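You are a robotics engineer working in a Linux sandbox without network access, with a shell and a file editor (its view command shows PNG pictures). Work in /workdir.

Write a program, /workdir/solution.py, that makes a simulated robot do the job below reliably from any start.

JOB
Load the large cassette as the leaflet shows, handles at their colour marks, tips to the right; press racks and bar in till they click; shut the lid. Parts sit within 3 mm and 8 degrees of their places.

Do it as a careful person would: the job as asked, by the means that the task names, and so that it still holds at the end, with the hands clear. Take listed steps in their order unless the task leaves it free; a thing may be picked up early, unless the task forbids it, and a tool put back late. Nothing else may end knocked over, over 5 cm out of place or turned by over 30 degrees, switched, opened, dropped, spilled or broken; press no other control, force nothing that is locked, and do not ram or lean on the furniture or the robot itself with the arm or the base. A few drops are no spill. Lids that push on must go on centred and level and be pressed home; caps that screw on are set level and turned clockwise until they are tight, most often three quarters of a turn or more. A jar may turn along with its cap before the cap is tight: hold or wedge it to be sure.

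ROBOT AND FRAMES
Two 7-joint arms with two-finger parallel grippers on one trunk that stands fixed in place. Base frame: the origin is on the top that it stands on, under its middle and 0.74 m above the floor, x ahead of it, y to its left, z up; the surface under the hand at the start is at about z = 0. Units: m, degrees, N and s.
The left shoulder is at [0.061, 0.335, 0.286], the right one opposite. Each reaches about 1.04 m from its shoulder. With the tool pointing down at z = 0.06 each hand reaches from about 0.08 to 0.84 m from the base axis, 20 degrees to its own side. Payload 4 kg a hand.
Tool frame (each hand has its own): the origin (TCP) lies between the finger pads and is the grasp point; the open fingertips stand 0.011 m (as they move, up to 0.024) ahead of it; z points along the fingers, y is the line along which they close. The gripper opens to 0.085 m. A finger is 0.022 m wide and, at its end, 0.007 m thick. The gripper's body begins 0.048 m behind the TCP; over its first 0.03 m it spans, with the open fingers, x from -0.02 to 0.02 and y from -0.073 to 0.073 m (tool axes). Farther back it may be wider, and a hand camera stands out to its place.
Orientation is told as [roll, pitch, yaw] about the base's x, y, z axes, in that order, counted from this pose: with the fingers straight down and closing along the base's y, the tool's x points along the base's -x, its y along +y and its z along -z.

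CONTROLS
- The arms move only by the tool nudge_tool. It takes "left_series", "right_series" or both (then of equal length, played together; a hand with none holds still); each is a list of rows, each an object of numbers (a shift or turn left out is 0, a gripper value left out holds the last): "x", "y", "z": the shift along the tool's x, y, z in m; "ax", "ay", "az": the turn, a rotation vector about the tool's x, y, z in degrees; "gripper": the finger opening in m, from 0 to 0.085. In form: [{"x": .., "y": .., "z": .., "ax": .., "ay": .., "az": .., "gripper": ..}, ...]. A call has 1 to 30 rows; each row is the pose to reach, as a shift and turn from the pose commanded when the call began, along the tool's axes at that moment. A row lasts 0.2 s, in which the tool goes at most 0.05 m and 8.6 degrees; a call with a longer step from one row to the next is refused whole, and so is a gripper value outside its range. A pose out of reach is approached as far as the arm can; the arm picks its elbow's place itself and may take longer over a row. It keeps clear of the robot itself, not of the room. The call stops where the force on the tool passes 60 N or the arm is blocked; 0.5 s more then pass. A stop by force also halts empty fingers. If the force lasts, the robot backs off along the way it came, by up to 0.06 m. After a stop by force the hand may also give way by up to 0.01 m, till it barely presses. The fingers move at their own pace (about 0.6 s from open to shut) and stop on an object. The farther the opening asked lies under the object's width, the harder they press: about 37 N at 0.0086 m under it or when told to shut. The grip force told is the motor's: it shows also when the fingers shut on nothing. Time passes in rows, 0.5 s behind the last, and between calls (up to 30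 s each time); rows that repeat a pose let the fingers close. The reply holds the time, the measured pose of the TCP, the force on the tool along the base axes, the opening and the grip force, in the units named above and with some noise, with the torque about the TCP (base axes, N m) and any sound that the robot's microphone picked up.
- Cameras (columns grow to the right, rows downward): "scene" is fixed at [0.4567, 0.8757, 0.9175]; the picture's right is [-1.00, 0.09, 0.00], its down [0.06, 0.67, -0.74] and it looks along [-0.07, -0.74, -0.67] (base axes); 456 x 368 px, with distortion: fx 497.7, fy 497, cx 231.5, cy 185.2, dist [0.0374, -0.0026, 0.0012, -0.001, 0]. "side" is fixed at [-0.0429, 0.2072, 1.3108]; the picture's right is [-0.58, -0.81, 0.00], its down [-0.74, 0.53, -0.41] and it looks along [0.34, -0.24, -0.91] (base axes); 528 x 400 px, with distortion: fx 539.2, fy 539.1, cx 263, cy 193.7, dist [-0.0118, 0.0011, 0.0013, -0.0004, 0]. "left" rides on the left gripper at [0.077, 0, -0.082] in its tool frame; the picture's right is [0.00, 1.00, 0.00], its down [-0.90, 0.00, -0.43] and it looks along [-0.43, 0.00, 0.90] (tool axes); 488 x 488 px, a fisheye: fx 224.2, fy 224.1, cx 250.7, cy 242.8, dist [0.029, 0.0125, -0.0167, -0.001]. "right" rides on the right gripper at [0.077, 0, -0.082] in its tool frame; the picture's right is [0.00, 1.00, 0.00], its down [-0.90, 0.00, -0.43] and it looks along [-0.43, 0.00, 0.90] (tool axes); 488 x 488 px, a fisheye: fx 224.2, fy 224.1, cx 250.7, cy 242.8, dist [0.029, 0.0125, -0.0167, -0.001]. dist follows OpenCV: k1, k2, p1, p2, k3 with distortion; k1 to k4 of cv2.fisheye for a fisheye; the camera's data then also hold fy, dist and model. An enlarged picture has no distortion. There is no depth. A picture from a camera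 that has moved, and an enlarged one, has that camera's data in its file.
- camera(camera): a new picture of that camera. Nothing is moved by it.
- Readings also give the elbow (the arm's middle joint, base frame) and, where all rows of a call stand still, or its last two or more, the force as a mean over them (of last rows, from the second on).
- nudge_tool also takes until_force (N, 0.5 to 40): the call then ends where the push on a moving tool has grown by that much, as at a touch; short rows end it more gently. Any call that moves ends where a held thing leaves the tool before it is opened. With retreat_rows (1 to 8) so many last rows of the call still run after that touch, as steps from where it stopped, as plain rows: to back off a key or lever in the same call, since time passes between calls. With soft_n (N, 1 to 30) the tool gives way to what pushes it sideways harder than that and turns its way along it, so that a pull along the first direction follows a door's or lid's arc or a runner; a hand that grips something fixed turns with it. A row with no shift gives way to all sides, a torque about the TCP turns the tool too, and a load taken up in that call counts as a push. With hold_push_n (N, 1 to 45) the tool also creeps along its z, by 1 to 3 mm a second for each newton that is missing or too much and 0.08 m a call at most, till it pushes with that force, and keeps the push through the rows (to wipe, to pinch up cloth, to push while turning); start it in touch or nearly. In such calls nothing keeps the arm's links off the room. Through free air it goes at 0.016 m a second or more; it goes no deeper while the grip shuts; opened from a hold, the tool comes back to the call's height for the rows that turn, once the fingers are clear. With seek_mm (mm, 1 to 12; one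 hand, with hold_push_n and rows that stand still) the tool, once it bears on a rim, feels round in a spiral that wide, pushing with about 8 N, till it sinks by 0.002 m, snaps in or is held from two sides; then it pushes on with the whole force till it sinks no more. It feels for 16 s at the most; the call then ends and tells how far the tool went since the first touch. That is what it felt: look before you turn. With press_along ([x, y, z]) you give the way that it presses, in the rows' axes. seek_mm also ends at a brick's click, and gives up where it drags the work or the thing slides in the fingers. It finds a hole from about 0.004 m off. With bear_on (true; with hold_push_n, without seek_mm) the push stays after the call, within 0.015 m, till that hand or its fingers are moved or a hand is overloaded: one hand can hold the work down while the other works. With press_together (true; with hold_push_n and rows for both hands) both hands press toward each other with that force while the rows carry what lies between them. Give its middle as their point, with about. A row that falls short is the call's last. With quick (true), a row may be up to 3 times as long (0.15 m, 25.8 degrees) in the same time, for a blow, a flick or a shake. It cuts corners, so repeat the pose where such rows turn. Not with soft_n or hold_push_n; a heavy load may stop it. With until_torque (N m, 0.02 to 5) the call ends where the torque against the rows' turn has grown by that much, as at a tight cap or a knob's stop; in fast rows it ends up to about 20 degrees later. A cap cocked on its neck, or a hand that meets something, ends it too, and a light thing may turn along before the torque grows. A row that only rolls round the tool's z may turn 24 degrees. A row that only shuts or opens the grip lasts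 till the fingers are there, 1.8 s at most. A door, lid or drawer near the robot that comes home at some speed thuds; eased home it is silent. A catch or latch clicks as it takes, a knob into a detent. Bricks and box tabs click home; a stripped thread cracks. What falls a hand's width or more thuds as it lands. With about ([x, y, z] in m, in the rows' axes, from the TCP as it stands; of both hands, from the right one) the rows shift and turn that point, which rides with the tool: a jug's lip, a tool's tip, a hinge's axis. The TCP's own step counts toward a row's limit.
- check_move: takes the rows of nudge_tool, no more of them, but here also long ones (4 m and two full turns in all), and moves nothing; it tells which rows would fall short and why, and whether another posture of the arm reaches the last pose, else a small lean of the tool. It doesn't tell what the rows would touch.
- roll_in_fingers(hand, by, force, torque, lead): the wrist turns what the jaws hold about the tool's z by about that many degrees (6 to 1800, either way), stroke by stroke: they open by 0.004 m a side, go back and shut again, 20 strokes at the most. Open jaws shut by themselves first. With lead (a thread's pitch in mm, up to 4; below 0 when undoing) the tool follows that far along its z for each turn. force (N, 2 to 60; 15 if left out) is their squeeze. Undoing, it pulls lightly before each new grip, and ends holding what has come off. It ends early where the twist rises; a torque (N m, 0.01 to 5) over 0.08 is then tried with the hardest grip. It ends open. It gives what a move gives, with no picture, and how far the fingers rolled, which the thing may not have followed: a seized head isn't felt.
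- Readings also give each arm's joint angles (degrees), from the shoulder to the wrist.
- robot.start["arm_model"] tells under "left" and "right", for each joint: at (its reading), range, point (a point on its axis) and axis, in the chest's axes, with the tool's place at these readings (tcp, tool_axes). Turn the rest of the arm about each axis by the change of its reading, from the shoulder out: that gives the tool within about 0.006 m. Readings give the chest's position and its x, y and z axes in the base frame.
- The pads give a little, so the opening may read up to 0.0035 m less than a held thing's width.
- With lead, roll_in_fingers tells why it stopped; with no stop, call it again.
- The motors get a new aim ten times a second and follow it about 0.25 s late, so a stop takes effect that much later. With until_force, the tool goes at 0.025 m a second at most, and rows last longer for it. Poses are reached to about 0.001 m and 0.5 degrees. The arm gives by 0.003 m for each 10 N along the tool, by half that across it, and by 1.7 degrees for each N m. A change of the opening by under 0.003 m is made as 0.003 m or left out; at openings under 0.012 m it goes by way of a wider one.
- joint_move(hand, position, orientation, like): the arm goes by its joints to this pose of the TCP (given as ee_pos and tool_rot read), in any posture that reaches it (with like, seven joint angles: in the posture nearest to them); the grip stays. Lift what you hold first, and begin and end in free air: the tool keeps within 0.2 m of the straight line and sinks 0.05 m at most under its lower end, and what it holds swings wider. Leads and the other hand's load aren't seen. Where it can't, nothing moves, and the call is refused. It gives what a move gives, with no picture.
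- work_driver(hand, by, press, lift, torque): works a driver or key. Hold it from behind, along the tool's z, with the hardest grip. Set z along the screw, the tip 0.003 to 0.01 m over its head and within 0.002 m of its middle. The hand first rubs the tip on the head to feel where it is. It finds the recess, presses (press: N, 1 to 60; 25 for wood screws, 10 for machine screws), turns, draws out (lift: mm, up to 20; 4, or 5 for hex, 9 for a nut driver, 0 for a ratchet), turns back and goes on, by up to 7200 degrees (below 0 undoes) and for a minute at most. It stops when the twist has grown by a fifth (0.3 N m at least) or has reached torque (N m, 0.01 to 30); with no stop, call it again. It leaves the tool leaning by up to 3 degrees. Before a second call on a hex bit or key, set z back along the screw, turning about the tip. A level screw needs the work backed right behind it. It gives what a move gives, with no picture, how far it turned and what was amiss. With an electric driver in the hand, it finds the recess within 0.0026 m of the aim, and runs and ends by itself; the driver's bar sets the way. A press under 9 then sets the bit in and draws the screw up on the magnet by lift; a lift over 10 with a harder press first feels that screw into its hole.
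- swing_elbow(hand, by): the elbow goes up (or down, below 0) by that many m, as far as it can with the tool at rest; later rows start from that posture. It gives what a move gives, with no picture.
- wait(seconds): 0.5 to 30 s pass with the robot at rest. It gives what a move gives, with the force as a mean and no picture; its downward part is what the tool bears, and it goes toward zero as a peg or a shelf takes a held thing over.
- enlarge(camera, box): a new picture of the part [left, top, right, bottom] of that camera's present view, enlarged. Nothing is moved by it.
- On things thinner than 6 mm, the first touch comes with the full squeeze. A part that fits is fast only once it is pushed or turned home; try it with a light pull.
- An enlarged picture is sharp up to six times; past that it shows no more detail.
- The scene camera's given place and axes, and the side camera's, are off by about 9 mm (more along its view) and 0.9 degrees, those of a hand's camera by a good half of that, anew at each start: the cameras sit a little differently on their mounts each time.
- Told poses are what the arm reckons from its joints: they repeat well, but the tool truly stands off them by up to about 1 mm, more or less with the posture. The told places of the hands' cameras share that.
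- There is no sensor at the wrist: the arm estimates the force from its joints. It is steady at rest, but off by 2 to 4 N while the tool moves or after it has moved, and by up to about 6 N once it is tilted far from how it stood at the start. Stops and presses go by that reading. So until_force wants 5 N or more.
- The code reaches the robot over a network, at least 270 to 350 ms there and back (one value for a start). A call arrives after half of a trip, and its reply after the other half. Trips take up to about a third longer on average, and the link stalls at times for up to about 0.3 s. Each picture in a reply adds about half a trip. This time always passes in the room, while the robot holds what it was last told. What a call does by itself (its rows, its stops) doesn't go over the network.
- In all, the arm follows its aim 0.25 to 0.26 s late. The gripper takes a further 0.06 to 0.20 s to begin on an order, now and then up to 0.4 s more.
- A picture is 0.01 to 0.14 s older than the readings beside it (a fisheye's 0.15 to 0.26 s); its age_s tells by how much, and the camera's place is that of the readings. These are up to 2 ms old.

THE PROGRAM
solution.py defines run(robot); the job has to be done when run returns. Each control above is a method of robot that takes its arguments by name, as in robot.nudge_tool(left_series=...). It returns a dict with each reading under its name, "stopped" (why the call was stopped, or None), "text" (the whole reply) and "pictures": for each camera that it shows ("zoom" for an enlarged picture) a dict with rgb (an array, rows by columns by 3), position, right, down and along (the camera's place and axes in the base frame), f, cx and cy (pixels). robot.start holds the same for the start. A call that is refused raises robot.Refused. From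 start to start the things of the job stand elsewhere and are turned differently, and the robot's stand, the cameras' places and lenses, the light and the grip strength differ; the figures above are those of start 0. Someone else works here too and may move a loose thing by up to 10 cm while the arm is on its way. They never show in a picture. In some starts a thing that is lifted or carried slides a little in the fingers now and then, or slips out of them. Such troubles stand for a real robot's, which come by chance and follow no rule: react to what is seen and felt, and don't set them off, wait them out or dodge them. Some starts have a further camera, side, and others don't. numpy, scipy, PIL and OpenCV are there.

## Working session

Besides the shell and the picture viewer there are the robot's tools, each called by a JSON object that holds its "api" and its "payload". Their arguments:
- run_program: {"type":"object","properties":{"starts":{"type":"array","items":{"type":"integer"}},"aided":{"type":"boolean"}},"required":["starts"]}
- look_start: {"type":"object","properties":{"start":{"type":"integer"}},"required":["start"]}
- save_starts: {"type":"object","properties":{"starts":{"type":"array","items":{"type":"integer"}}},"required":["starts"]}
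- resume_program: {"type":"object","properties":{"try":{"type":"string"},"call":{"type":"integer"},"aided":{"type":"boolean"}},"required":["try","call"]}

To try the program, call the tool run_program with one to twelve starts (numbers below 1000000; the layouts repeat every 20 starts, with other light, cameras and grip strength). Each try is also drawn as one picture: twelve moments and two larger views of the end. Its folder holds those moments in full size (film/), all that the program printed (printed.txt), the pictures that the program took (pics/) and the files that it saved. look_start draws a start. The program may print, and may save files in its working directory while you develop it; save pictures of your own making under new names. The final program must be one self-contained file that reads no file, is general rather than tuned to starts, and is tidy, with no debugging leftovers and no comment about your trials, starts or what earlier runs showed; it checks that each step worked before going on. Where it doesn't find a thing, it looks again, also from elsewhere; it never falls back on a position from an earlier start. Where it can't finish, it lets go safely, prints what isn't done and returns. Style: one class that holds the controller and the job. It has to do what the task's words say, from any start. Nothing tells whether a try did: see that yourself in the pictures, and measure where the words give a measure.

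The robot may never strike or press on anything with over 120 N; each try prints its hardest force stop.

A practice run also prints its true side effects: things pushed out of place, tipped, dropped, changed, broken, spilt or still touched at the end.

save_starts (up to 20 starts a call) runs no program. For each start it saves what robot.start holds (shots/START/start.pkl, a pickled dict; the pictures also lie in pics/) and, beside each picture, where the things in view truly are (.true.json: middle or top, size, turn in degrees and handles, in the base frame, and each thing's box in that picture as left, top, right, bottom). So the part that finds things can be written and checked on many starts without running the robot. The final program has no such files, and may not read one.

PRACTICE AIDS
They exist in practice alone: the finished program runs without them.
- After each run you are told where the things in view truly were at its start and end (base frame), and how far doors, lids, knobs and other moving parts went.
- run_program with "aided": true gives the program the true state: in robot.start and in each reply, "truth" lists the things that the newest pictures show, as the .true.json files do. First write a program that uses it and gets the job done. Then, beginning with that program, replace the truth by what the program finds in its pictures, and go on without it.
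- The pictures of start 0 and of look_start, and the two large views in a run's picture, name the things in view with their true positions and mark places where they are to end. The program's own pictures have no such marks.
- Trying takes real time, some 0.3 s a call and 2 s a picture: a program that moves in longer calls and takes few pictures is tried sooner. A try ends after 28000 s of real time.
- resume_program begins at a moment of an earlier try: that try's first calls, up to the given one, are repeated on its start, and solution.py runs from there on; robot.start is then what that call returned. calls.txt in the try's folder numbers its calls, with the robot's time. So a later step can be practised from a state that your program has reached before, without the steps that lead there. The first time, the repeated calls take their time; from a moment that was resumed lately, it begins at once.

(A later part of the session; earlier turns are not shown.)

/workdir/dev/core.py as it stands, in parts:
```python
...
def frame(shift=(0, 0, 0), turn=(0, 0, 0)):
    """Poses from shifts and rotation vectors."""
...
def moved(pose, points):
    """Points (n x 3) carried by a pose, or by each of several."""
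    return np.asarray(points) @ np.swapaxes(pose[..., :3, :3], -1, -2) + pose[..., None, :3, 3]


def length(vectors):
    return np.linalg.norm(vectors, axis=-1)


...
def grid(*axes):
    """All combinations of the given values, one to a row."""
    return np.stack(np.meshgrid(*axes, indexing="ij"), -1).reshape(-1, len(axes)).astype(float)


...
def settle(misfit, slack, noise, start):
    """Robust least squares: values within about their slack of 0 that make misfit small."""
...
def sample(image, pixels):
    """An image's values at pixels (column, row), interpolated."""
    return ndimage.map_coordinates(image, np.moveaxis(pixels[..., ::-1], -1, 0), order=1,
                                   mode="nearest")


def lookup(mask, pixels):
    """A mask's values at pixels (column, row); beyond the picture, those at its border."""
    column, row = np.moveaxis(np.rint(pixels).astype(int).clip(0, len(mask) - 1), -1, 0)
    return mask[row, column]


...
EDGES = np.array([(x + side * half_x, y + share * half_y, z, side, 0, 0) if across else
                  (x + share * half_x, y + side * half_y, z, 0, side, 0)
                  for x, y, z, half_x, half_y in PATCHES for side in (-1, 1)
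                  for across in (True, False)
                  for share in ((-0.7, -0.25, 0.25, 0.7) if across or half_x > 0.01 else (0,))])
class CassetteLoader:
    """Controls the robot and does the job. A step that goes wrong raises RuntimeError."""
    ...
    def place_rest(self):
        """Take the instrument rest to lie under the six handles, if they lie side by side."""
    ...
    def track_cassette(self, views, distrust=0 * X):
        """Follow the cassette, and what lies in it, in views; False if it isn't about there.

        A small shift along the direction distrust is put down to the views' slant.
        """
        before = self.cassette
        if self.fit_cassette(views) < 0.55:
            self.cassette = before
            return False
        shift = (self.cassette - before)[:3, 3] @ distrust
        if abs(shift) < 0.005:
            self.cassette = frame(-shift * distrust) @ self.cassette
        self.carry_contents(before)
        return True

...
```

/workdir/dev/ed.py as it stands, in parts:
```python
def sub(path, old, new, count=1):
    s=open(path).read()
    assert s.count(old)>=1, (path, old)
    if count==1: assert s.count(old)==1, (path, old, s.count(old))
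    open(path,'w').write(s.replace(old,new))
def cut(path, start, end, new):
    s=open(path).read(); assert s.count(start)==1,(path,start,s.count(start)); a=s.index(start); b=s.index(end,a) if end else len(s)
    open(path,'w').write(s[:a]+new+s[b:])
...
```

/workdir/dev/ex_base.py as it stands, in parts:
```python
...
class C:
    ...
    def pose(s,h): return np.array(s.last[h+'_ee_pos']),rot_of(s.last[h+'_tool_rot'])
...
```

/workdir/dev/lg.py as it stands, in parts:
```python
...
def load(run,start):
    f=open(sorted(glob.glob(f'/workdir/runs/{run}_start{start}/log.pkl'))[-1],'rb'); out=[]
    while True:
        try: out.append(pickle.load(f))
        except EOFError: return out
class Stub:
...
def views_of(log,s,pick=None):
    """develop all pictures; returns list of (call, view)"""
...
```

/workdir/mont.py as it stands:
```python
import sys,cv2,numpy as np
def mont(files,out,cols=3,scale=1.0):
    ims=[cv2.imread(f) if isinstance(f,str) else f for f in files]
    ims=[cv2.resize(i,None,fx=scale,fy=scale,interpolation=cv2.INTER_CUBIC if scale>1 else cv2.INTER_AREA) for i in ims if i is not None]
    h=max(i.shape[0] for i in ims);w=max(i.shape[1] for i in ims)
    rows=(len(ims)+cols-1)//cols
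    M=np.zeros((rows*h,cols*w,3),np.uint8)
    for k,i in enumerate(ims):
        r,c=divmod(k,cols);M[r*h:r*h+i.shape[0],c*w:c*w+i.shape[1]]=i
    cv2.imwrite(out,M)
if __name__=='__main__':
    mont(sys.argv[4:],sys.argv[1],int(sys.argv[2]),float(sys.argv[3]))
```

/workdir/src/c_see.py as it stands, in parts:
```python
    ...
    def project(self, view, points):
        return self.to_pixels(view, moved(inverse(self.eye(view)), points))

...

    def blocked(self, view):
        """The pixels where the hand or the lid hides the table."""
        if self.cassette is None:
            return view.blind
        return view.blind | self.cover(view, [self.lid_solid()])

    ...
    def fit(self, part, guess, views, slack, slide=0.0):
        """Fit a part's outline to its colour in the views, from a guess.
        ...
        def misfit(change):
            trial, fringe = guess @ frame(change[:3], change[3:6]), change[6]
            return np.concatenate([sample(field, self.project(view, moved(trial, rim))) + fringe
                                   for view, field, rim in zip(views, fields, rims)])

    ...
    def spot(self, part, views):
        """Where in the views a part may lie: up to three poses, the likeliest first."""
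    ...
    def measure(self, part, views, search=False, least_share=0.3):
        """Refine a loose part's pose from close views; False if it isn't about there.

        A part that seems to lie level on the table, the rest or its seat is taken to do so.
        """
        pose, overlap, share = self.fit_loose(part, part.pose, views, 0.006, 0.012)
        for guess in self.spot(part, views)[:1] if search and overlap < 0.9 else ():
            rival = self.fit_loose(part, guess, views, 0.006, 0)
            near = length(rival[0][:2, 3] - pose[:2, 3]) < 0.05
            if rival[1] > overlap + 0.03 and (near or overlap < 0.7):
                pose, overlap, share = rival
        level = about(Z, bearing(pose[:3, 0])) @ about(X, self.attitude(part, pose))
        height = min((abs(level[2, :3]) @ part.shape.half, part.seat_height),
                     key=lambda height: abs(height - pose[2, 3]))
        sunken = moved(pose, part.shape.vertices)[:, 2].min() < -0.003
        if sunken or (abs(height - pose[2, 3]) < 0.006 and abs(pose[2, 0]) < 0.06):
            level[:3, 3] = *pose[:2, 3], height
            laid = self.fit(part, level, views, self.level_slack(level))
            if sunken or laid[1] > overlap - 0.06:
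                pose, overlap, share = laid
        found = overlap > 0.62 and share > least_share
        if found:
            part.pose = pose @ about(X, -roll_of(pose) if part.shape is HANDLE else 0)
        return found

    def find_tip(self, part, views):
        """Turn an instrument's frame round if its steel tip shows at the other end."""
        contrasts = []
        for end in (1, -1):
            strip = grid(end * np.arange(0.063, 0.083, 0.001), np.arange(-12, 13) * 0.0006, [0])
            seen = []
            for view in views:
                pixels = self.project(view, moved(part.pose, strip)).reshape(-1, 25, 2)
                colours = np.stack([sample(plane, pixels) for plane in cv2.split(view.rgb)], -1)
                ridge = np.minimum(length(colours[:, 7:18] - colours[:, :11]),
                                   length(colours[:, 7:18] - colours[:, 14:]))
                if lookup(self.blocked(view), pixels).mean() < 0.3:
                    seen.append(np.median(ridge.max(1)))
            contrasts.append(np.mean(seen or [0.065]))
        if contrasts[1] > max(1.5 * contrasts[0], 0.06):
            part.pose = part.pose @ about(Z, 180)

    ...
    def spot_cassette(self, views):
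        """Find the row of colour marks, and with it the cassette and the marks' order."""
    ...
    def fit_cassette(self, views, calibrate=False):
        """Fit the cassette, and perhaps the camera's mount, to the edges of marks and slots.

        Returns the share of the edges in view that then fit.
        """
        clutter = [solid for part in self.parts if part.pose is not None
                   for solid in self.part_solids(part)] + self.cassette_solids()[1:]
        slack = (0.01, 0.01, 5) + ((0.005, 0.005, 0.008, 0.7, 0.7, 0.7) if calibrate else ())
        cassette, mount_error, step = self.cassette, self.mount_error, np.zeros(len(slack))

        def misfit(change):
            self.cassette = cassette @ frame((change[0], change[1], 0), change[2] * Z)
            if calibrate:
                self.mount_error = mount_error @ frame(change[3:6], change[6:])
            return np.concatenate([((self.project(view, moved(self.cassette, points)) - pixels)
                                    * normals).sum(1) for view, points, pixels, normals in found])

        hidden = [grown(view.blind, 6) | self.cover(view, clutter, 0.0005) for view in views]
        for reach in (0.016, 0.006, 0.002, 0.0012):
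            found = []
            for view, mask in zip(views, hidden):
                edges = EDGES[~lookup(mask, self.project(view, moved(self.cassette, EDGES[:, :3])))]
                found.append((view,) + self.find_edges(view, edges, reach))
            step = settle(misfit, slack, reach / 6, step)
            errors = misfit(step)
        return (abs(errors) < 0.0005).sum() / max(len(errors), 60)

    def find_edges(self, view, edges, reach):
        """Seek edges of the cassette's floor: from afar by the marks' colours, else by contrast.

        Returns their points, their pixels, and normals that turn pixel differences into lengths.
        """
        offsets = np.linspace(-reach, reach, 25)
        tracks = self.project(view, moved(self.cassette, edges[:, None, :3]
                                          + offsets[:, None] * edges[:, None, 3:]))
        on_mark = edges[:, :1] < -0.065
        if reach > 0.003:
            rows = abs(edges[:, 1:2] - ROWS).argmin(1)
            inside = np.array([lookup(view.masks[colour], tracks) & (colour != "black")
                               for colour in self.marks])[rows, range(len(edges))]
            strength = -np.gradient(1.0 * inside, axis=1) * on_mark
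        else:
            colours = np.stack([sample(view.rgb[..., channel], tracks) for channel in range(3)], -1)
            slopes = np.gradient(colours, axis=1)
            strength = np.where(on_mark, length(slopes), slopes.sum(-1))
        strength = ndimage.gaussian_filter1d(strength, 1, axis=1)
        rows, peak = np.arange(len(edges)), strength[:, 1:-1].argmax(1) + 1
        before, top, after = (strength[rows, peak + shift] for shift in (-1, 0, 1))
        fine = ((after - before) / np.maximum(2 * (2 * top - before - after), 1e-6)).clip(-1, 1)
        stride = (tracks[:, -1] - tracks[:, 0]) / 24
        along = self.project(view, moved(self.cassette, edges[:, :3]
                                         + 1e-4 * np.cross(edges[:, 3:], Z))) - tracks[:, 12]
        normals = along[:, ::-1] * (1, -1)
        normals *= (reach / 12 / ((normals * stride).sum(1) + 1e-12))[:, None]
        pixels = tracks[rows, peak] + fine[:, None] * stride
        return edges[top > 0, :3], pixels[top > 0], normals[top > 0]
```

```bash
cd /workdir/dev; cat mk.sh ed.py t_final.py t_job.py rec.py ev.sh fin.py t19.py; ls; ls /workdir /workdir/tries 2>/dev/null | head -60; df -h /workdir | tail -1
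```

```text
#!/bin/bash
# usage: mk.sh [tail]  -> builds dev/core.py and solution.py (with recorder)
cd /workdir
cat src/[a-y]_*.py > dev/core.py
cat dev/core.py dev/rec.py dev/${1:-t_job}.py > solution.py
python -m py_compile solution.py && wc -l dev/core.py
def sub(path, old, new, count=1):
    s=open(path).read()
    assert s.count(old)>=1, (path, old)
    if count==1: assert s.count(old)==1, (path, old, s.count(old))
    open(path,'w').write(s.replace(old,new))
def cut(path, start, end, new):
    s=open(path).read(); assert s.count(start)==1,(path,start,s.count(start)); a=s.index(start); b=s.index(end,a) if end else len(s)
    open(path,'w').write(s[:a]+new+s[b:])
B,C,D,E_,F,G,A=['/workdir/src/'+n for n in('b_arm.py','c_see.py','d_find.py','e_plan.py','f_do.py','g_job.py','a_head.py')]


def run(robot):
    CassetteLoader(robot).do_job()


def _fmt(v):
    if isinstance(v, np.ndarray) and v.shape == (4, 4):
        return 'P(%.4f %.4f %.4f y%.1f p%.1f r%.1f)' % (*v[:3, 3], bearing(v[:3, 0]), np.degrees(np.arcsin(v[2, 0].clip(-1, 1))), roll_of(v))
    if isinstance(v, SimpleNamespace):
        if hasattr(v, 'name'): return v.name + ' ' + _fmt(v.pose)
        if hasattr(v, 'squeeze'): return 'plan c=%.1f seat=%s roll=%s g=%s' % (v.cost, _fmt(v.seat), v.roll, _fmt(v.grasp))
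        return '.'
    if isinstance(v, (tuple, list)): return '[' + ' '.join(_fmt(x) for x in v[:4]) + ']'
    if isinstance(v, (float, np.floating)): return '%.4f' % v
    if isinstance(v, np.ndarray): return '~'
    return str(v)
def _wrap(name):
    f = getattr(CassetteLoader, name)
    def g(self, *a, **k):
        if name in ('advance', 'review', 'pick', 'insert', 'set_aside', 'shut_lid', 'survey', 'swing_lid', 'press_on', 'slide_along', 'find_cassette', 'find'): _tr('>>', name, _fmt(a[:1]))
        try: r = f(self, *a, **k)
        except RuntimeError as e:
            _tr('  !!', name, e); raise
        if name in ('measure', 'plan', 'fit_cassette', 'check_grasp', 'seat_error', 'free_spot', 'find_lid', 'spot'):
            ex = _fmt(self.cassette) if name == 'fit_cassette' else 'in tool ' + _fmt(DOWN @ inverse(self.grasp)) if name == 'check_grasp' else self.lid_angle if name == 'find_lid' else ''
            if name == 'seat_error': ex = [np.round(offset(self.cassette @ t, a[0].pose) * (1e3, 1e3, 1e3, 1, 1, 1), 1).tolist() for t in self.seats(a[0]) if length(offset(self.cassette @ t, a[0].pose)[:3]) < 0.02 and abs(offset(self.cassette @ t, a[0].pose)[5]) < 60]
            _tr('  ', name, _fmt(a[0]) if a and hasattr(a[0], 'name') else '', '->', _fmt(r), ex, 'ov=%.2f/%.2f' % self._ov if name in ('measure', 'check_grasp', 'find_lid') else '')
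        if name == 'fit': self._ov = r[1:]
        return r
    setattr(CassetteLoader, name, g)
for _n in ('advance', 'review', 'pick', 'insert', 'set_aside', 'shut_lid', 'survey', 'swing_lid', 'press_on', 'slide_along', 'find_cassette', 'find', 'measure', 'plan', 'fit_cassette', 'check_grasp', 'seat_error', 'free_spot', 'find_lid', 'fit', 'spot'): _wrap(_n)


_back=CassetteLoader.back_off
def _back_off(self):
    t=_tb.format_exc()
    if 'RuntimeError' not in t: _tr(t); print(t[-400:])
    _back(self)
CassetteLoader.back_off=_back_off


def run(robot):
    s = CassetteLoader(_Rec(robot))
    s.do_job()
    print('t=%.0f picks=%s' % (s.reading['time_s'], ''.join(str(min(len(p.tried_grasps), 9)) for p in s.parts)))


import pickle as _pk, time as _time, traceback as _tb
_tf = open('trace.txt', 'w')
_print = print
def _tr(*a): _print(*a, file=_tf, flush=True)
class _Rec:
    def __init__(s, robot):
        s._r = robot; s.start = robot.start; s.Refused = robot.Refused; s.n = 0
        s._f = open('log.pkl', 'wb'); _pk.dump(('start', {}, robot.start), s._f); s._f.flush()
    def __getattr__(s, name):
        def call(**kw):
            s.n += 1
            try:
                rep = getattr(s._r, name)(**kw)
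            except s.Refused as e:
                _tr('#%d REFUSED %s %s' % (s.n, name, e)); _pk.dump((name, kw, str(e)), s._f); s._f.flush(); raise
            _pk.dump((name, kw, rep), s._f); s._f.flush()
            if 'right_ee_pos' in rep:
                extra = [l for l in rep['text'].split('\n') if not l.startswith(('left_', 'right_', 'chest', 'time_s', 'left joints', 'right joints', 'stops so far'))]
                _tr('#%d %s t=%.0f' % (s.n, name[:5], rep['time_s']), list(rep['right_ee_pos']), list(rep['right_tool_rot']), 'F', list(rep['right_ft_force']), 'g', rep['right_grip_width'], 'q', [round(v) for v in rep['right_joint angles']], ' | '.join(extra))
            else:
                _tr('#%d %s' % (s.n, name), kw.get('box', ''))
            return rep
        return call
#!/bin/bash
# ev.sh RUN START [from] [n] : events
grep -n -E ">> (advance|insert|set_a|press|slide|survey|swing)|!! (pick|insert|set_aside|find|shut_lid|review|press_on|slide_along) |seat_error.*-> (inf \[\[|-?0.0(0[2-9]|1))|  plan |heard" /workdir/runs/$1_start$2/trace.txt | sed -E -e 's/ instrument//' -e 's/plan ([a-z ]*) P\([^)]*\) -> plan/plan/' -e 's/seat_error ([a-z ]*) P\([^)]*\) -> [^ ]*/off \1/' -e 's/#([0-9]*) .*(heard.*)/#\1 \2/' -e 's/0\.([0-9]{3})[0-9]/.\1/g' -e 's/([0-9])\.[0-9]([ )])/\1\2/g' -e 's/seat=P\(([^ ]*) [^ ]* [^ ]* (y[^ ]*) [^ ]* (r[^)]*)\)/seat \1 \2 \3/' -e 's/ +/ /g' -e 's/, /,/g' | awk -F: -v a=${3:-0} '$1>=a' | head -${4:-60} | cut -c1-130
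# fin.py RUN START... : final axial offsets from the last truth that shows the open tray (aided)
from lg import *
for st in sys.argv[2:]:
    log=load(sys.argv[1],st); R={}
    for name,kw,rep in log:
        if isinstance(rep,str): continue
        T=rep.get('truth') or []; c=[t for t in T if t['name']=='large steel cassette']
        if not c: continue
        F=frame((*c[0]['centre'][:2],0),c[0]['yaw']*Z)
        for t in T:
            col=t['name'].split()[0]
            if col in HANDLE_COLOURS and max(t.get('size',[0]))>0.15 and min(t['size'])<0.02:
                R.setdefault(col,[]).append(moved(inverse(F),[t['centre']])[0,0]*1000-{'blue':6.5,'black':5.5}.get(col,2))
    print(st,{k:round(float(np.mean(v[-6:])),1) for k,v in R.items()})
from st import *
import re
rng=np.random.default_rng(0)
def scores(s,v):
    a=s.fit_cassette([v])
    clutter=s.cassette_solids()[1:]+[so for p in s.parts if p.pose is not None for so in s.part_solids(p)]
    hid=grown(v.blind,6)|s.cover(v,clutter,0.0005)
    E=EDGES[~lookup(hid,s.project(v,moved(s.cassette,EDGES[:,:3])))]
    pts,px,nm=s.find_edges(v,E,0.0012)
    err=((s.project(v,moved(s.cassette,pts))-px)*nm).sum(1); fine=length(nm)<0.0005
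    b=(abs(err[fine])<0.0005).sum()/max(fine.sum(),40)
    tr=s.project(v,moved(s.cassette,E[:,None,:3]+np.array([-0.002,0.002])[:,None]*E[:,None,3:]))
    col=np.stack([sample(v.rgb[...,c],tr) for c in range(3)],-1); d=col[:,1]-col[:,0]
    con=np.where(E[:,0]<-0.065,length(d),d.sum(1))/col[:,1].sum(1)
    return a,b,(con>0.12).sum()/max(len(E),60),len(E)
R=[];W=[]
for st in sys.argv[2:]:
    run=sys.argv[1]; s,log=state(run,st)
    for p in s.parts: p.pose=None
    tr=open(f'/workdir/runs/{run}_start{st}/trace.txt').read().split('\n')
    for i,l in enumerate(tr):
        m=re.search(r'fit_cassette  -> (\S+) P\((\S+) (\S+) \S+ y(\S+)',l)
        if m and 'check_grasp' in tr[i-1]:
            n=int(re.match(r'#(\d+)',tr[i-2])[1]); v=views_of(log,s,{n})[0]
            c=frame((float(m[2]),float(m[3]),0),float(m[4])*Z)
            for p in s.parts: p.pose=None
            racks=[t for t in v.truth if t['name']=='notched rack']
            for p,t in zip(s.racks,racks): p.pose=frame(t['centre'],(t['yaw']+90)*Z)
            for p in s.instruments:
                for t in v.truth:
                    if t['name'].startswith(p.colour+' ') and max(t.get('size',[0]))>0.15 and min(t['size'])<0.02: p.pose=frame(t['centre'],t['yaw']*Z)@frame(-0.018*X)
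            s.cassette=c; R.append(scores(s,v))
            a=rng.uniform(0,6.28); s.cassette=c@frame(rng.uniform(0.02,0.07)*np.array([np.cos(a),np.sin(a),0]),rng.uniform(-8,8)*Z); w=scores(s,v)
            if length(offset(c,s.cassette)[:3])>0.003: W.append(w)
print('right',np.percentile(R,[0,5,25,50],axis=0).T.round(2)); print('wrong',np.percentile(W,[50,75,95,100],axis=0).T.round(2),len(W))
cal0.py
cal1.py
cal2.py
col.py
core.py
ds.py
ds_015_3.pkl
ds_015_4.pkl
ds_015_5.pkl
ds_015_6.pkl
ds_015_7.pkl
ds_015_9.pkl
dv.py
e1.py
e2.py
e3.py
ed.py
ev.sh
ex_base.py
fin.py
geo.py
leaf.py
lg.py
meas.py
mk.sh
mv.py
pe.py
pk.py
pv.py
rec.py
sh.sh
src_010
src_015
st.py
t.py
t0.py
t1.py
t10.py
t11.py
t12.py
t13.py
t14.py
t15.py
t16.py
t17.py
t18.py
t19.py
t2.py
t3.py
t4.py
t5.py
t6.py
t7.py
t8.py
t9.py
t_elbow.py
t_final.py
t_job.py
t_survey.py
tk.py
tr.sh
x0.npy
x1.npy
x2.npy
/workdir:
__pycache__
dev
mont.py
pics
runs
shots
show_truth.py
solution.py
src
start0
v
/dev/vda        252G  3.8G   78G   5% /
```

```bash
cd /workdir/dev; cp -r ../src src_016; cat > /tmp/e.py <<'EOF'
from ed import *
sub(C,"abs(pose[2, 0]) < 0.06)","abs(pose[2, 0]) < 0.14)")
sub(D,"        A small shift along the direction distrust is put down to the views' slant.\n","        Half of a small shift along the direction distrust is put down to the views' slant.\n")
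sub(D,"frame(-shift * distrust)","frame(-0.5 * shift * distrust)")
sub(C,'''    def blocked(self, view):''','''    def colours(self, view, points):
        """The colours that a view shows at points."""
        pixels = self.project(view, points)
        return np.stack([sample(view.rgb[..., channel], pixels) for channel in range(3)], -1)

    def blocked(self, view):''')
sub(C,'''                pixels = self.project(view, moved(part.pose, strip)).reshape(-1, 25, 2)
                colours = np.stack([sample(plane, pixels) for plane in cv2.split(view.rgb)], -1)
''','''                colours = self.colours(view, strip).reshape(-1, 25, 3)
''')
sub(C,'''            strip = grid(end * np.arange(0.063, 0.083, 0.001), np.arange(-12, 13) * 0.0006, [0])
''','''            strip = moved(part.pose, grid(end * np.arange(0.063, 0.083, 0.001),
                                          np.arange(-12, 13) * 0.0006, [0]))
''')
sub(C,"if lookup(self.blocked(view), pixels).mean() < 0.3:","if lookup(self.blocked(view), self.project(view, strip)).mean() < 0.3:")
sub(C,"        Returns the share of the edges in view that then fit.\n","        Returns the share of the edges in view that then show their contrast, in the worst view.\n")
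cut(C,"        for reach in (0.016, 0.006, 0.002, 0.0012):","    def find_edges",'''        for reach in (0.016, 0.006, 0.002, 0.0012):
            points = moved(self.cassette, EDGES[:, :3])
            edges = [EDGES[~lookup(mask, self.project(view, points))]
                     for view, mask in zip(views, hidden)]
            found = [(view,) + self.find_edges(view, seen, reach)
                     for view, seen in zip(views, edges)]
            step = settle(misfit, slack, reach / 6, step)
            misfit(step)
        return min(map(self.sharp_share, views, edges))

    def sharp_share(self, view, edges):
        """The share of some edges of the cassette's floor that show where they are expected."""
        inner, outer = (self.colours(view, moved(self.cassette, edges[:, :3] + side * edges[:, 3:]))
                        for side in (-0.002, 0.002))
        contrast = np.where(edges[:, 0] < -0.065, length(outer - inner), (outer - inner).sum(1))
        return (contrast > 0.12 * outer.sum(1)).sum() / max(len(edges), 60)

''')
sub(C,'''        tracks = self.project(view, moved(self.cassette, edges[:, None, :3]
                                          + offsets[:, None] * edges[:, None, 3:]))
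''','''        points = moved(self.cassette, edges[:, None, :3] + offsets[:, None] * edges[:, None, 3:])
        tracks = self.project(view, points)
''')
sub(C,'''            colours = np.stack([sample(view.rgb[..., channel], tracks) for channel in range(3)], -1)
            slopes = np.gradient(colours, axis=1)
''','''            slopes = np.gradient(self.colours(view, points), axis=1)
''')
EOF
python /tmp/e.py 2>&1 || PYTHONPATH=. python /tmp/e.py; ./mk.sh; cat st.py lg.py; grep -n "def fit_cassette" -A45 ../src/c_see.py
```

```text
Traceback (most recent call last):
  File "/tmp/e.py", line 1, in <module>
    from ed import *
ModuleNotFoundError: No module named 'ed'
1610 dev/core.py
# helper: state after survey + calibration from a log
from lg import *
def state(run,st):
    log=load(run,st); s=CassetteLoader(Stub(log[0][2]))
    pics=[n for n,e in enumerate(log) if e[0] in('camera','enlarge')]
    L=views_of(log,s,set(pics[:9])); s.survey_views=L[:5]; s.spot_cassette(L[:5])
    for part in reversed(s.parts): part.pose=next(iter(s.spot(part,s.survey_views)),None)
    s.place_rest(); s.map_room(); s.fit_cassette(L[5:9],True); s.fit_cassette(L[5:9],True)
    return s,log
def P(x,y,z,yaw,roll=0): return frame((x,y,z),yaw*Z)@about(X,roll)
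import pickle,glob,sys,time
from core import *
np.set_printoptions(precision=4,suppress=True,linewidth=200)
sys.path.insert(0,'/workdir')
from mont import mont
def load(run,start):
    f=open(sorted(glob.glob(f'/workdir/runs/{run}_start{start}/log.pkl'))[-1],'rb'); out=[]
    while True:
        try: out.append(pickle.load(f))
        except EOFError: return out
class Stub:
    def __init__(s,start): s.start=start
def views_of(log,s,pick=None):
    """develop all pictures; returns list of (call, view)"""
    out=[]
    for n,(name,kw,rep) in enumerate(log):
        if isinstance(rep,str): continue
        if 'right_ee_pos' in rep: s.reading=rep
        if name in('camera','enlarge') and (pick is None or n in pick):
            v=s.develop(list(rep['pictures'].values())[0]); v.truth=rep.get('truth'); v.n=n; v.reading=s.reading; out.append(v)
    return out
def truths(log):
    T={}
    for name,kw,rep in log:
        for x in (rep.get('truth') or []) if not isinstance(rep,str) else []: T[(x['name'],tuple(x['centre']))]=x
    return list(T.values())
def bgr(v): return (v.rgb[:,:,::-1].clip(0,1.4)*180).astype(np.uint8)
COL=dict(red=(0,0,255),orange=(0,140,255),yellow=(0,255,255),green=(0,200,0),teal=(200,200,0),blue=(255,50,0),purple=(255,0,200),black=(0,0,0))
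def labels(v):
    im=np.full(v.rgb.shape,160,np.uint8); im[v.table]=(225,255,225)
    for k,m in v.masks.items(): im[m]=COL[k]
    im[v.blind]=im[v.blind]//2+np.array([60,30,60],np.uint8)
    return im
390:    def fit_cassette(self, views, calibrate=False):
391-        """Fit the cassette, and perhaps the camera's mount, to the edges of marks and slots.
392-
393-        Returns the share of the edges in view that then show their contrast, in the worst view.
394-        """
395-        clutter = [solid for part in self.parts if part.pose is not None
396-                   for solid in self.part_solids(part)] + self.cassette_solids()[1:]
397-        slack = (0.01, 0.01, 5) + ((0.005, 0.005, 0.008, 0.7, 0.7, 0.7) if calibrate else ())
398-        cassette, mount_error, step = self.cassette, self.mount_error, np.zeros(len(slack))
399-
400-        def misfit(change):
401-            self.cassette = cassette @ frame((change[0], change[1], 0), change[2] * Z)
402-            if calibrate:
403-                self.mount_error = mount_error @ frame(change[3:6], change[6:])
404-            return np.concatenate([((self.project(view, moved(self.cassette, points)) - pixels)
405-                                    * normals).sum(1) for view, points, pixels, normals in found])
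406-
407-        hidden = [grown(view.blind, 6) | self.cover(view, clutter, 0.0005) for view in views]
408-        for reach in (0.016, 0.006, 0.002, 0.0012):
409-            points = moved(self.cassette, EDGES[:, :3])
410-            edges = [EDGES[~lookup(mask, self.project(view, points))]
411-                     for view, mask in zip(views, hidden)]
412-            found = [(view,) + self.find_edges(view, seen, reach)
413-                     for view, seen in zip(views, edges)]
414-            step = settle(misfit, slack, reach / 6, step)
415-            misfit(step)
416-        return min(map(self.sharp_share, views, edges))
417-
418-    def sharp_share(self, view, edges):
419-        """The share of some edges of the cassette's floor that show where they are expected."""
420-        inner, outer = (self.colours(view, moved(self.cassette, edges[:, :3] + side * edges[:, 3:]))
421-                        for side in (-0.002, 0.002))
422-        contrast = np.where(edges[:, 0] < -0.065, length(outer - inner), (outer - inner).sum(1))
423-        return (contrast > 0.12 * outer.sum(1)).sum() / max(len(edges), 60)
424-
425-    def find_edges(self, view, edges, reach):
426-        """Seek edges of the cassette's floor: from afar by the marks' colours, else by contrast.
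427-
428-        Returns their points, their pixels, and normals that turn pixel differences into lengths.
429-        """
430-        offsets = np.linspace(-reach, reach, 25)
431-        points = moved(self.cassette, edges[:, None, :3] + offsets[:, None] * edges[:, None, 3:])
432-        tracks = self.project(view, points)
433-        on_mark = edges[:, :1] < -0.065
434-        if reach > 0.003:
435-            rows = abs(edges[:, 1:2] - ROWS).argmin(1)
```

```bash
cd /workdir/dev; ls ../runs | tr '\n' ' '; cat > t20.py <<'EOF'
from lg import *
import re
for spec in sys.argv[1:]:
    run,st=spec.split(':')
    log=load(run,st); s=CassetteLoader(Stub(log[0][2]))
    pics=[n for n,e in enumerate(log) if e[0] in('camera','enlarge')]
    L=views_of(log,s,set(pics[:9])); s.survey_views=L[:5]; s.spot_cassette(L[:5])
    for part in reversed(s.parts): part.pose=next(iter(s.spot(part,s.survey_views)),None)
    s.place_rest(); out=[]
    f=s.sharp_share
    def g(v,e): r=f(v,e); out.append((round(float(r),2),len(e))); return r
    s.fit_cassette(L[5:9],True); s.sharp_share=g; s.fit_cassette(L[5:9],True)
    print(spec,out)
EOF
python t20.py 016:4 016:6 016:10 016:11 016:12 016:13 015:3 015:5 015:7 015:9
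```

```text
002_start0 003_start0 004_start0 005_start0 006_start0 007_start0 007_start1 007_start14 007_start15 007_start17 007_start18 007_start19 007_start3 007_start4 007_start6 007_start8 007_start9 008_start0 009_start0 010_start0 011_start2 012_start2 013_start0 013_start1 013_start8 014_start0 014_start3 014_start4 014_start6 014_start8 014_start9 015_start3 015_start4 015_start5 015_start6 015_start7 015_start9 016_start10 016_start11 016_start12 016_start13 016_start4 016_start6 016:4 [(1.0, 376), (1.0, 352), (1.0, 352), (1.0, 352)]
016:6 [(1.0, 376), (1.0, 366), (1.0, 352), (1.0, 352)]
016:10 [(1.0, 376), (1.0, 352), (1.0, 352), (1.0, 352)]
016:11 [(1.0, 376), (1.0, 352), (1.0, 352), (1.0, 352)]
016:12 [(1.0, 367), (1.0, 352), (1.0, 376), (1.0, 352)]
016:13 [(1.0, 376), (1.0, 352), (1.0, 376), (1.0, 354)]
015:3 [(1.0, 376), (1.0, 352), (1.0, 376), (1.0, 352)]
015:5 [(1.0, 353), (1.0, 359), (1.0, 376), (1.0, 352)]
015:7 [(1.0, 352), (1.0, 352), (1.0, 376), (1.0, 352)]
015:9 [(1.0, 376), (1.0, 376), (1.0, 352), (1.0, 352)]
```

{"api": "run_program", "payload": {"starts": [14,15,16,17,18,19], "aided": true}}

```text
start 14: the program ran to its end; ended at 676 s after 364 calls; force stops 0; side effects: none; picture: runs/017_start14/film.png
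truly, at the start (base frame, m): large steel cassette middle [0.203, -0.046, 0.018], turned -90.0 degrees; blue mirror middle [0.288, 0.188, 0.019], turned -73.0 degrees; yellow probe middle [0.348, 0.21, 0.019], turned -73.0 degrees; red scaler middle [0.195, 0.164, 0.019], turned -73.0 degrees; green plugger middle [0.318, 0.201, 0.019], turned -73.0 degrees; purple burnisher middle [0.226, 0.174, 0.019], turned -73.0 degrees; black spatula middle [0.257, 0.179, 0.019], turned -73.0 degrees; notched rack middle [0.273, -0.226, 0.006], turned 118.0 degrees; notched rack middle [0.221, -0.333, 0.006], turned 96.0 degrees; orange holding bar middle [0.446, -0.258, 0.005], turned 172.0 degrees; large cassette lid middle [0.331, -0.047, 0.125], turned to 112.0 degrees (shut 0.0, open 112.0); leaflet middle [0.554, 0.197, 0.133], turned -78.0 degrees; leaflet middle [0.573, 0.72, 0.133], turned -90.0 degrees; green trap lid middle [0.24, 0.6, 0.107], turned -90.0 degrees; red waste tray middle [0.23, 0.41, 0.014], turned -90.0 degrees; instrument rest middle [0.267, 0.201, 0.01], turned -73.0 degrees
truly, at the end (base frame, m): large steel cassette middle [0.2, -0.046, 0.018], turned -89.0 degrees; blue mirror middle [0.263, -0.052, 0.019], turned -89.0 degrees; yellow probe middle [0.238, -0.046, 0.019], turned -89.0 degrees; red scaler middle [0.213, -0.047, 0.019], turned -89.0 degrees; green plugger middle [0.188, -0.048, 0.019], turned -89.0 degrees; purple burnisher middle [0.163, -0.048, 0.019], turned -89.0 degrees; black spatula middle [0.138, -0.051, 0.019], turned -89.0 degrees; notched rack middle [0.2, -0.009, 0.015], turned 90.0 degrees; notched rack middle [0.201, -0.083, 0.015], turned -90.0 degrees; orange holding bar middle [0.2, -0.046, 0.029],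 turned -89.0 degrees; large cassette lid middle [0.198, -0.046, 0.037], turned to -0.0 degrees (shut 0.0, open 112.0); green trap lid middle [0.24, 0.6, 0.107], turned -90.0 degrees; suction trap middle [0.24, 0.6, 0.049], turned -90.0 degrees; instrument rest middle [0.267, 0.201, 0.01], turned -73.0 degrees; clogged strainer middle [0.21, 0.765, 0.04], turned -90.0 degrees; red waste tray middle [0.23, 0.41, 0.014], turned -90.0 degrees
truly, parts that move: large cassette lid turns from 0 (shut) to 112 (open) degrees: 112 at the start, -0 to 112 on the way, -0 at the end; ultraviolet cabinet door turns from 0 (shut) to 110 (open) degrees: 0 at the start, 0 to 0 on the way, 0 at the end; ultraviolet cabinet power switch turns from 0 (shut) to 50 (open) degrees: -0 at the start, -0 to -0 on the way, -0 at the end
The cassette is loaded and shut.
t=676 picks=231121111

start 15: the program ran to its end; ended at 920 s after 497 calls; force stops 0; side effects: none; picture: runs/017_start15/film.png
truly, at the start (base frame, m): large steel cassette middle [0.342, -0.117, 0.018], turned -77.0 degrees; blue mirror middle [0.313, 0.138, 0.019], turned -73.0 degrees; yellow probe middle [0.373, 0.161, 0.019], turned -73.0 degrees; red scaler middle [0.22, 0.115, 0.019], turned -73.0 degrees; green plugger middle [0.342, 0.152, 0.019], turned -73.0 degrees; purple burnisher middle [0.25, 0.124, 0.019], turned -73.0 degrees; black spatula middle [0.282, 0.13, 0.019], turned -73.0 degrees; notched rack middle [0.423, -0.378, 0.006], turned 94.0 degrees; notched rack middle [0.111, -0.13, 0.006], turned 20.0 degrees; orange holding bar middle [0.256, -0.309, 0.005], turned 82.0 degrees; leaflet middle [0.593, 0.179, 0.133], turned -87.0 degrees; large cassette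 lid middle [0.466, -0.088, 0.125], turned to 112.0 degrees (shut 0.0, open 112.0); instrument rest middle [0.292, 0.151, 0.01], turned -73.0 degrees; red waste tray middle [0.28, 0.36, 0.014], turned -90.0 degrees; green trap lid middle [0.29, 0.55, 0.107], turned -90.0 degrees; suction trap middle [0.29, 0.55, 0.049], turned -90.0 degrees
truly, at the end (base frame, m): large steel cassette middle [0.341, -0.117, 0.018], turned -77.0 degrees; blue mirror middle [0.403, -0.109, 0.019], turned -77.0 degrees; yellow probe middle [0.378, -0.11, 0.019], turned -77.0 degrees; red scaler middle [0.354, -0.116, 0.019], turned -77.0 degrees; green plugger middle [0.329, -0.123, 0.019], turned -77.0 degrees; purple burnisher middle [0.305, -0.127, 0.019], turned -77.0 degrees; black spatula middle [0.281, -0.136, 0.019], turned -77.0 degrees; notched rack middle [0.332, -0.081, 0.015], turned 103.0 degrees; notched rack middle [0.349, -0.153, 0.015], turned 103.0 degrees; orange holding bar middle [0.341, -0.117, 0.029], turned 103.0 degrees; large cassette lid middle [0.338, -0.118, 0.037], turned to -0.0 degrees (shut 0.0, open 112.0); green trap lid middle [0.29, 0.55, 0.107], turned -90.0 degrees; instrument rest middle [0.292, 0.151, 0.01], turned -73.0 degrees; suction trap middle [0.29, 0.55, 0.049], turned -90.0 degrees; clogged strainer middle [0.26, 0.715, 0.04], turned -90.0 degrees
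truly, parts that move: large cassette lid turns from 0 (shut) to 112 (open) degrees: 112 at the start, -0 to 112 on the way, -0 at the end; ultraviolet cabinet door turns from 0 (shut) to 110 (open) degrees: 0 at the start, 0 to 0 on the way, 0 at the end; ultraviolet cabinet power switch turns from 0 (shut) to 50 (open) degrees: -0 at the start, -0 to -0 on the way, -0 at the end
Setback: stopped in row 3 (right hand): the held thing left the tool; the commanded pose is now the measured one
Setback: the second rack is no longer where it was
Setback: the arm fell short
Setback: the second rack does not go in
The cassette is loaded and shut.
t=920 picks=361122121

start 16: the program ran to its end; ended at 647 s after 364 calls; force stops 0; side effects: none; picture: runs/017_start16/film.png
truly, at the start (base frame, m): large steel cassette middle [0.354, -0.093, 0.018], turned -91.0 degrees; blue mirror middle [0.299, 0.155, 0.019], turned -86.0 degrees; yellow probe middle [0.362, 0.164, 0.019], turned -86.0 degrees; red scaler middle [0.203, 0.152, 0.019], turned -86.0 degrees; green plugger middle [0.331, 0.161, 0.019], turned -86.0 degrees; purple burnisher middle [0.235, 0.155, 0.019], turned -86.0 degrees; black spatula middle [0.267, 0.153, 0.019], turned -86.0 degrees; notched rack middle [0.299, -0.223, 0.006], turned -92.0 degrees; notched rack middle [0.3, -0.329, 0.009], turned -71.0 degrees; orange holding bar middle [0.143, -0.15, 0.005], turned -149.0 degrees; large cassette lid middle [0.482, -0.096, 0.125], turned to 112.0 degrees (shut 0.0, open 112.0); leaflet middle [0.67, 0.163, 0.133], turned -90.0 degrees; instrument rest middle [0.281, 0.172, 0.01], turned -86.0 degrees; red waste tray middle [0.28, 0.36, 0.014], turned -90.0 degrees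; green trap lid middle [0.29, 0.55, 0.107], turned -90.0 degrees; suction trap middle [0.29, 0.55, 0.049], turned -90.0 degrees
truly, at the end (base frame, m): large steel cassette middle [0.35, -0.093, 0.018], turned -92.0 degrees; blue mirror middle [0.413, -0.101, 0.019], turned -92.0 degrees; yellow probe middle [0.388, -0.096, 0.019], turned -92.0 degrees; red scaler middle [0.363, -0.095, 0.019], turned -92.0 degrees; green plugger middle [0.338, -0.094, 0.019], turned -91.0 degrees; purple burnisher middle [0.312, -0.094, 0.019], turned -92.0 degrees; black spatula middle [0.288, -0.096, 0.019], turned -92.0 degrees; notched rack middle [0.351, -0.056, 0.015], turned -92.0 degrees; notched rack middle [0.349, -0.13, 0.015], turned -92.0 degrees; orange holding bar middle [0.35, -0.093, 0.029], turned -91.0 degrees; large cassette lid middle [0.348, -0.093, 0.037], turned to -0.0 degrees (shut 0.0, open 112.0); green trap lid middle [0.29, 0.55, 0.107], turned -90.0 degrees; suction trap middle [0.29, 0.55, 0.049], turned -90.0 degrees; clogged strainer middle [0.26, 0.715, 0.04], turned -90.0 degrees; instrument rest middle [0.284, 0.172, 0.01], turned -86.0 degrees
truly, parts that move: large cassette lid turns from 0 (shut) to 112 (open) degrees: 112 at the start, -0 to 112 on the way, -0 at the end; ultraviolet cabinet door turns from 0 (shut) to 110 (open) degrees: 0 at the start, 0 to 0 on the way, 0 at the end; ultraviolet cabinet power switch turns from 0 (shut) to 50 (open) degrees: -0 at the start, -0 to -0 on the way, -0 at the end
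The cassette is loaded and shut.
t=647 picks=211111111

start 17: the program ran to its end; ended at 797 s after 411 calls; force stops 0; side effects: none; picture: runs/017_start17/film.png
truly, at the start (base frame, m): large steel cassette middle [0.471, -0.19, 0.018], turned 142.0 degrees; blue mirror middle [0.312, 0.138, 0.019], turned -73.0 degrees; yellow probe middle [0.372, 0.161, 0.019], turned -73.0 degrees; red scaler middle [0.219, 0.115, 0.019], turned -73.0 degrees; green plugger middle [0.341, 0.152, 0.019], turned -73.0 degrees; purple burnisher middle [0.249, 0.124, 0.019], turned -73.0 degrees; black spatula middle [0.281, 0.13, 0.019], turned -73.0 degrees; notched rack middle [0.279, -0.431, 0.006], turned 99.0 degrees; notched rack middle [0.201, -0.243, 0.006], turned 3.0 degrees; orange holding bar middle [0.433, -0.359, 0.005], turned 93.0 degrees; large cassette lid middle [0.392, -0.29, 0.125], turned to 112.0 degrees (shut 0.0, open 112.0); leaflet middle [0.597, 0.205, 0.133], turned -96.0 degrees; instrument rest middle [0.291, 0.151, 0.01], turned -73.0 degrees; red waste tray middle [0.28, 0.36, 0.014], turned -90.0 degrees
truly, at the end (base frame, m): large steel cassette middle [0.472, -0.189, 0.018], turned 142.0 degrees; blue mirror middle [0.429, -0.235, 0.019], turned 142.0 degrees; yellow probe middle [0.448, -0.218, 0.019], turned 142.0 degrees; red scaler middle [0.464, -0.198, 0.019], turned 142.0 degrees; green plugger middle [0.479, -0.179, 0.019], turned 142.0 degrees; purple burnisher middle [0.493, -0.158, 0.019], turned 142.0 degrees; black spatula middle [0.506, -0.136, 0.019], turned 142.0 degrees; notched rack middle [0.502, -0.212, 0.015], turned -38.0 degrees; notched rack middle [0.443, -0.166, 0.015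], turned 142.0 degrees; orange holding bar middle [0.472, -0.189, 0.029], turned 142.0 degrees; large cassette lid middle [0.474, -0.187, 0.037], turned to -0.0 degrees (shut 0.0, open 112.0); green trap lid middle [0.29, 0.55, 0.107], turned -90.0 degrees; suction trap middle [0.29, 0.55, 0.049], turned -90.0 degrees; clogged strainer middle [0.26, 0.715, 0.04], turned -90.0 degrees; leaflet middle [0.597, 0.205, 0.133], turned -96.0 degrees; instrument rest middle [0.294, 0.152, 0.01], turned -73.0 degrees
truly, parts that move: large cassette lid turns from 0 (shut) to 112 (open) degrees: 112 at the start, -0 to 112 on the way, -0 at the end; ultraviolet cabinet door turns from 0 (shut) to 110 (open) degrees: 0 at the start, 0 to 0 on the way, 0 at the end; ultraviolet cabinet power switch turns from 0 (shut) to 50 (open) degrees: -0 at the start, -0 to -0 on the way, -0 at the end
The cassette is loaded and shut.
t=797 picks=331111112

start 18: the program ran to its end; ended at 1055 s after 568 calls; force stops 0; side effects: none; picture: runs/017_start18/film.png
truly, at the start (base frame, m): large steel cassette middle [0.383, -0.12, 0.018], turned -84.0 degrees; blue mirror middle [0.356, 0.142, 0.019], turned -55.0 degrees; yellow probe middle [0.406, 0.183, 0.019], turned -55.0 degrees; red scaler middle [0.275, 0.091, 0.019], turned -55.0 degrees; green plugger middle [0.38, 0.164, 0.019], turned -55.0 degrees; purple burnisher middle [0.301, 0.109, 0.019], turned -55.0 degrees; black spatula middle [0.329, 0.125, 0.019], turned -55.0 degrees; notched rack middle [0.354, -0.262, 0.009], turned -89.0 degrees; notched rack middle [0.155, -0.04, 0.006], turned 4.0 degrees; orange holding bar middle [0.312, -0.341, 0.005], turned -71.0 degrees; large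 cassette lid middle [0.51, -0.107, 0.125], turned to 112.0 degrees (shut 0.0, open 112.0); leaflet middle [0.644, 0.122, 0.133], turned -97.0 degrees; red waste tray middle [0.28, 0.36, 0.014], turned -90.0 degrees; instrument rest middle [0.332, 0.148, 0.01], turned -55.0 degrees; green trap lid middle [0.29, 0.55, 0.107], turned -90.0 degrees; suction trap middle [0.29, 0.55, 0.049], turned -90.0 degrees
truly, at the end (base frame, m): large steel cassette middle [0.382, -0.118, 0.018], turned -84.0 degrees; blue mirror middle [0.445, -0.118, 0.019], turned -84.0 degrees; yellow probe middle [0.42, -0.116, 0.019], turned -84.0 degrees; red scaler middle [0.395, -0.119, 0.019], turned -84.0 degrees; green plugger middle [0.371, -0.122, 0.019], turned -84.0 degrees; purple burnisher middle [0.346, -0.125, 0.019], turned -84.0 degrees; black spatula middle [0.321, -0.13, 0.019], turned -84.0 degrees; notched rack middle [0.386, -0.155, 0.015], turned -84.0 degrees; notched rack middle [0.379, -0.082, 0.015], turned -84.0 degrees; orange holding bar middle [0.382, -0.118, 0.029], turned 96.0 degrees; large cassette lid middle [0.38, -0.119, 0.037], turned to -0.0 degrees (shut 0.0, open 112.0); green trap lid middle [0.29, 0.55, 0.107], turned -90.0 degrees; suction trap middle [0.29, 0.55, 0.049], turned -90.0 degrees; instrument rest middle [0.332, 0.149, 0.01], turned -54.0 degrees; clogged strainer middle [0.26, 0.715, 0.04], turned -90.0 degrees
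truly, parts that move: large cassette lid turns from 0 (shut) to 112 (open) degrees: 112 at the start, -0 to 112 on the way, -0 at the end; ultraviolet cabinet door turns from 0 (shut) to 110 (open) degrees: 0 at the start, 0 to 0 on the way, 0 at the end; ultraviolet cabinet power switch turns from 0 (shut) to 50 (open) degrees: -0 at the start, -0 to -0 on the way, -0 at the end
Setback: stopped in row 1 (right hand): the held thing left the tool; the commanded pose is now the measured one
Setback: the arm fell short
Setback: stopped in row 11 (right hand): the held thing left the tool; the commanded pose is now the measured one
Setback: the blue instrument is no longer where it was
Setback: the blue instrument is no longer where it was
Setback: the blue instrument does not go in
Setback: the fingers met something by the holding bar
The cassette is loaded and shut.
t=1055 picks=811221142

start 19: the program ran to its end; ended at 685 s after 362 calls; force stops 0; side effects: none; picture: runs/017_start19/film.png
truly, at the start (base frame, m): large steel cassette middle [0.323, -0.311, 0.018], turned -88.0 degrees; blue mirror middle [0.216, -0.056, 0.019], turned -70.0 degrees; yellow probe middle [0.274, -0.03, 0.019], turned -70.0 degrees; red scaler middle [0.124, -0.084, 0.019], turned -70.0 degrees; green plugger middle [0.244, -0.041, 0.019], turned -70.0 degrees; purple burnisher middle [0.154, -0.073, 0.019], turned -70.0 degrees; black spatula middle [0.185, -0.066, 0.019], turned -70.0 degrees; notched rack middle [0.383, -0.514, 0.006], turned 67.0 degrees; notched rack middle [0.152, -0.583, 0.006], turned -77.0 degrees; orange holding bar middle [0.172, -0.485, 0.005], turned -113.0 degrees; large cassette lid middle [0.45, -0.307, 0.125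], turned to 112.0 degrees (shut 0.0, open 112.0); leaflet middle [0.613, -0.085, 0.133], turned -85.0 degrees; instrument rest middle [0.194, -0.044, 0.01], turned -70.0 degrees; red waste tray middle [0.28, 0.16, 0.014], turned -90.0 degrees; mouth prop middle [0.35, -0.85, 0.129], turned 110.0 degrees
truly, at the end (base frame, m): large steel cassette middle [0.32, -0.311, 0.018], turned -87.0 degrees; blue mirror middle [0.383, -0.315, 0.019], turned -87.0 degrees; yellow probe middle [0.358, -0.312, 0.019], turned -87.0 degrees; red scaler middle [0.333, -0.313, 0.019], turned -87.0 degrees; green plugger middle [0.308, -0.315, 0.019], turned -87.0 degrees; purple burnisher middle [0.283, -0.317, 0.019], turned -87.0 degrees; black spatula middle [0.258, -0.319, 0.019], turned -87.0 degrees; notched rack middle [0.319, -0.274, 0.015], turned 93.0 degrees; notched rack middle [0.322, -0.348, 0.015], turned 93.0 degrees; orange holding bar middle [0.32, -0.311, 0.029], turned -87.0 degrees; large cassette lid middle [0.318, -0.311, 0.037], turned to -0.0 degrees (shut 0.0, open 112.0); instrument rest middle [0.197, -0.043, 0.01], turned -70.0 degrees; green trap lid middle [0.29, 0.35, 0.107], turned -90.0 degrees; clogged strainer middle [0.26, 0.515, 0.04], turned -90.0 degrees; leaflet middle [0.613, -0.085, 0.133], turned -85.0 degrees; suction trap middle [0.29, 0.35, 0.049], turned -90.0 degrees
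truly, parts that move: large cassette lid turns from 0 (shut) to 112 (open) degrees: 112 at the start, -0 to 112 on the way, -0 at the end; ultraviolet cabinet door turns from 0 (shut) to 110 (open) degrees: 0 at the start, 0 to 0 on the way, 0 at the end
The cassette is loaded and shut.
t=685 picks=321111111
```

```bash
cd /workdir/dev; python fin.py 017 14 15 16 17 18 19; ./ev.sh 017 15 0 50
```

```text
14 {'blue': 0.6, 'yellow': -1.3, 'red': -0.8, 'green': -0.2, 'purple': -0.6, 'black': -1.6}
15 {'blue': -0.3, 'yellow': -0.5, 'red': -0.1, 'green': 1.1, 'purple': -0.4, 'black': -0.5}
16 {'blue': -0.7, 'yellow': -0.3, 'red': -0.5, 'green': -0.6, 'purple': 0.3, 'black': -0.3}
17 {'blue': -0.9, 'yellow': -0.9, 'red': -1.2, 'green': -1.4, 'purple': 0.5, 'black': 0.3}
18 {'blue': 0.1, 'yellow': -0.0, 'red': 0.4, 'green': 0.8, 'purple': 1.2, 'black': 0.1}
19 {'blue': 0.8, 'yellow': 1.0, 'red': 0.7, 'green': 1.4, 'purple': 2.1, 'black': -0.8}
4:>> survey []
36:>> advance [first rack P(.420 -.373 .004 y-175 p0 r-90)]
46: plan c=0 seat=None roll=-18 g=P(-.000 -.022 .016 y90 p85 r180) 
58:>> set_aside []
69:>> advance [first rack P(.405 -.385 .008 y180 p0 r0)]
78: plan c=0 seat -.037 y-90 r0 roll=0 g=P(.000 .000 .022 y180 p0 r180) 
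89:>> insert []
91: !! insert stopped in row 3 (right hand): the held thing left the tool; the commanded pose is now the measured one
101:>> advance [first rack P(.387 -.312 .010 y-177 p0 r0)]
111: plan c=2 seat -.037 y-90 r0 roll=0 g=P(.000 .000 .022 y180 p0 r180) 
122:>> insert []
135:#85 heard: snap
147:>> advance [second rack P(.105 -.123 .006 y110 p0 r-0)]
158: plan c=11 seat=None roll=-90 g=P(.004 -.024 .000 y-170 p0 r90) 
172:>> set_aside []
183:>> advance [second rack P(.475 -.280 .006 y-120 p0 r-90)]
192: plan c=0 seat=None roll=-18 g=P(-.000 -.021 .018 y90 p80 r180) 
203:>> set_aside []
216:>> advance [second rack P(.650 -.175 .008 y-30 p0 r0)]
227: plan c=0 seat .037 y90 r0 roll=0 g=P(.000 .000 .022 y-0 p0 r180) 
233: !! pick the second rack is no longer where it was
243:>> advance [second rack P(.648 -.177 .008 y-30 p-0 r0)]
253: plan c=2 seat .037 y90 r0 roll=0 g=P(.000 .000 .022 y-0 p0 r180) 
265:>> insert []
273: !! insert the arm fell short
283:>> set_aside []
295:>> advance [second rack P(.440 -.315 .008 y-135 p0 r0)]
304: plan c=2 seat .037 y-90 r0 roll=0 g=P(.000 .000 .022 y180 p0 r180) 
315:>> insert []
323: !! insert the second rack does not go in
333:>> set_aside []
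343:>> advance [second rack P(.475 -.280 .008 y-135 p0 r0)]
352: plan c=5 seat .037 y90 r0 roll=0 g=P(.008 .000 .024 y180 p20 r180) 
363:>> insert []
378:#241 heard: snap
390:>> advance [black P(.272 .152 .010 y106 p-1 r0)]
405: plan c=5 seat -.015 y0 r-14 roll=0 g=P(.033 .005 .020 y175 p19 r-165) 
416:>> insert []
435:>> advance [blue P(.307 .156 .019 y106 p0 r0)]
448: plan c=3 seat -.015 y0 r7 roll=0 g=P(.000 -.007 .019 y176 p-9 r158) 
459:>> insert []
480:>> advance [blue P(.397 -.086 .019 y-77 p-0 r0)]
491:>> slide_along [blue P(.398 -.087 .019 y-77 p0 r-0)]
513:>> advance [yellow P(.368 .174 .019 y106 p0 r0)]
525: plan c=0 seat -.015 y0 r0 roll=0 g=P(.005 -.002 .020 y178 p-9 r172) 
536:>> insert []
559:>> advance [red P(.215 .129 .019 y106 p0 r-0)]
570: plan c=0 seat -.015 y0 r0 roll=0 g=P(.005 -.002 .020 y178 p-9 r172) 
581:>> insert []
606:>> advance [red P(.349 -.097 .019 y-77 p-0 r-0)]
```

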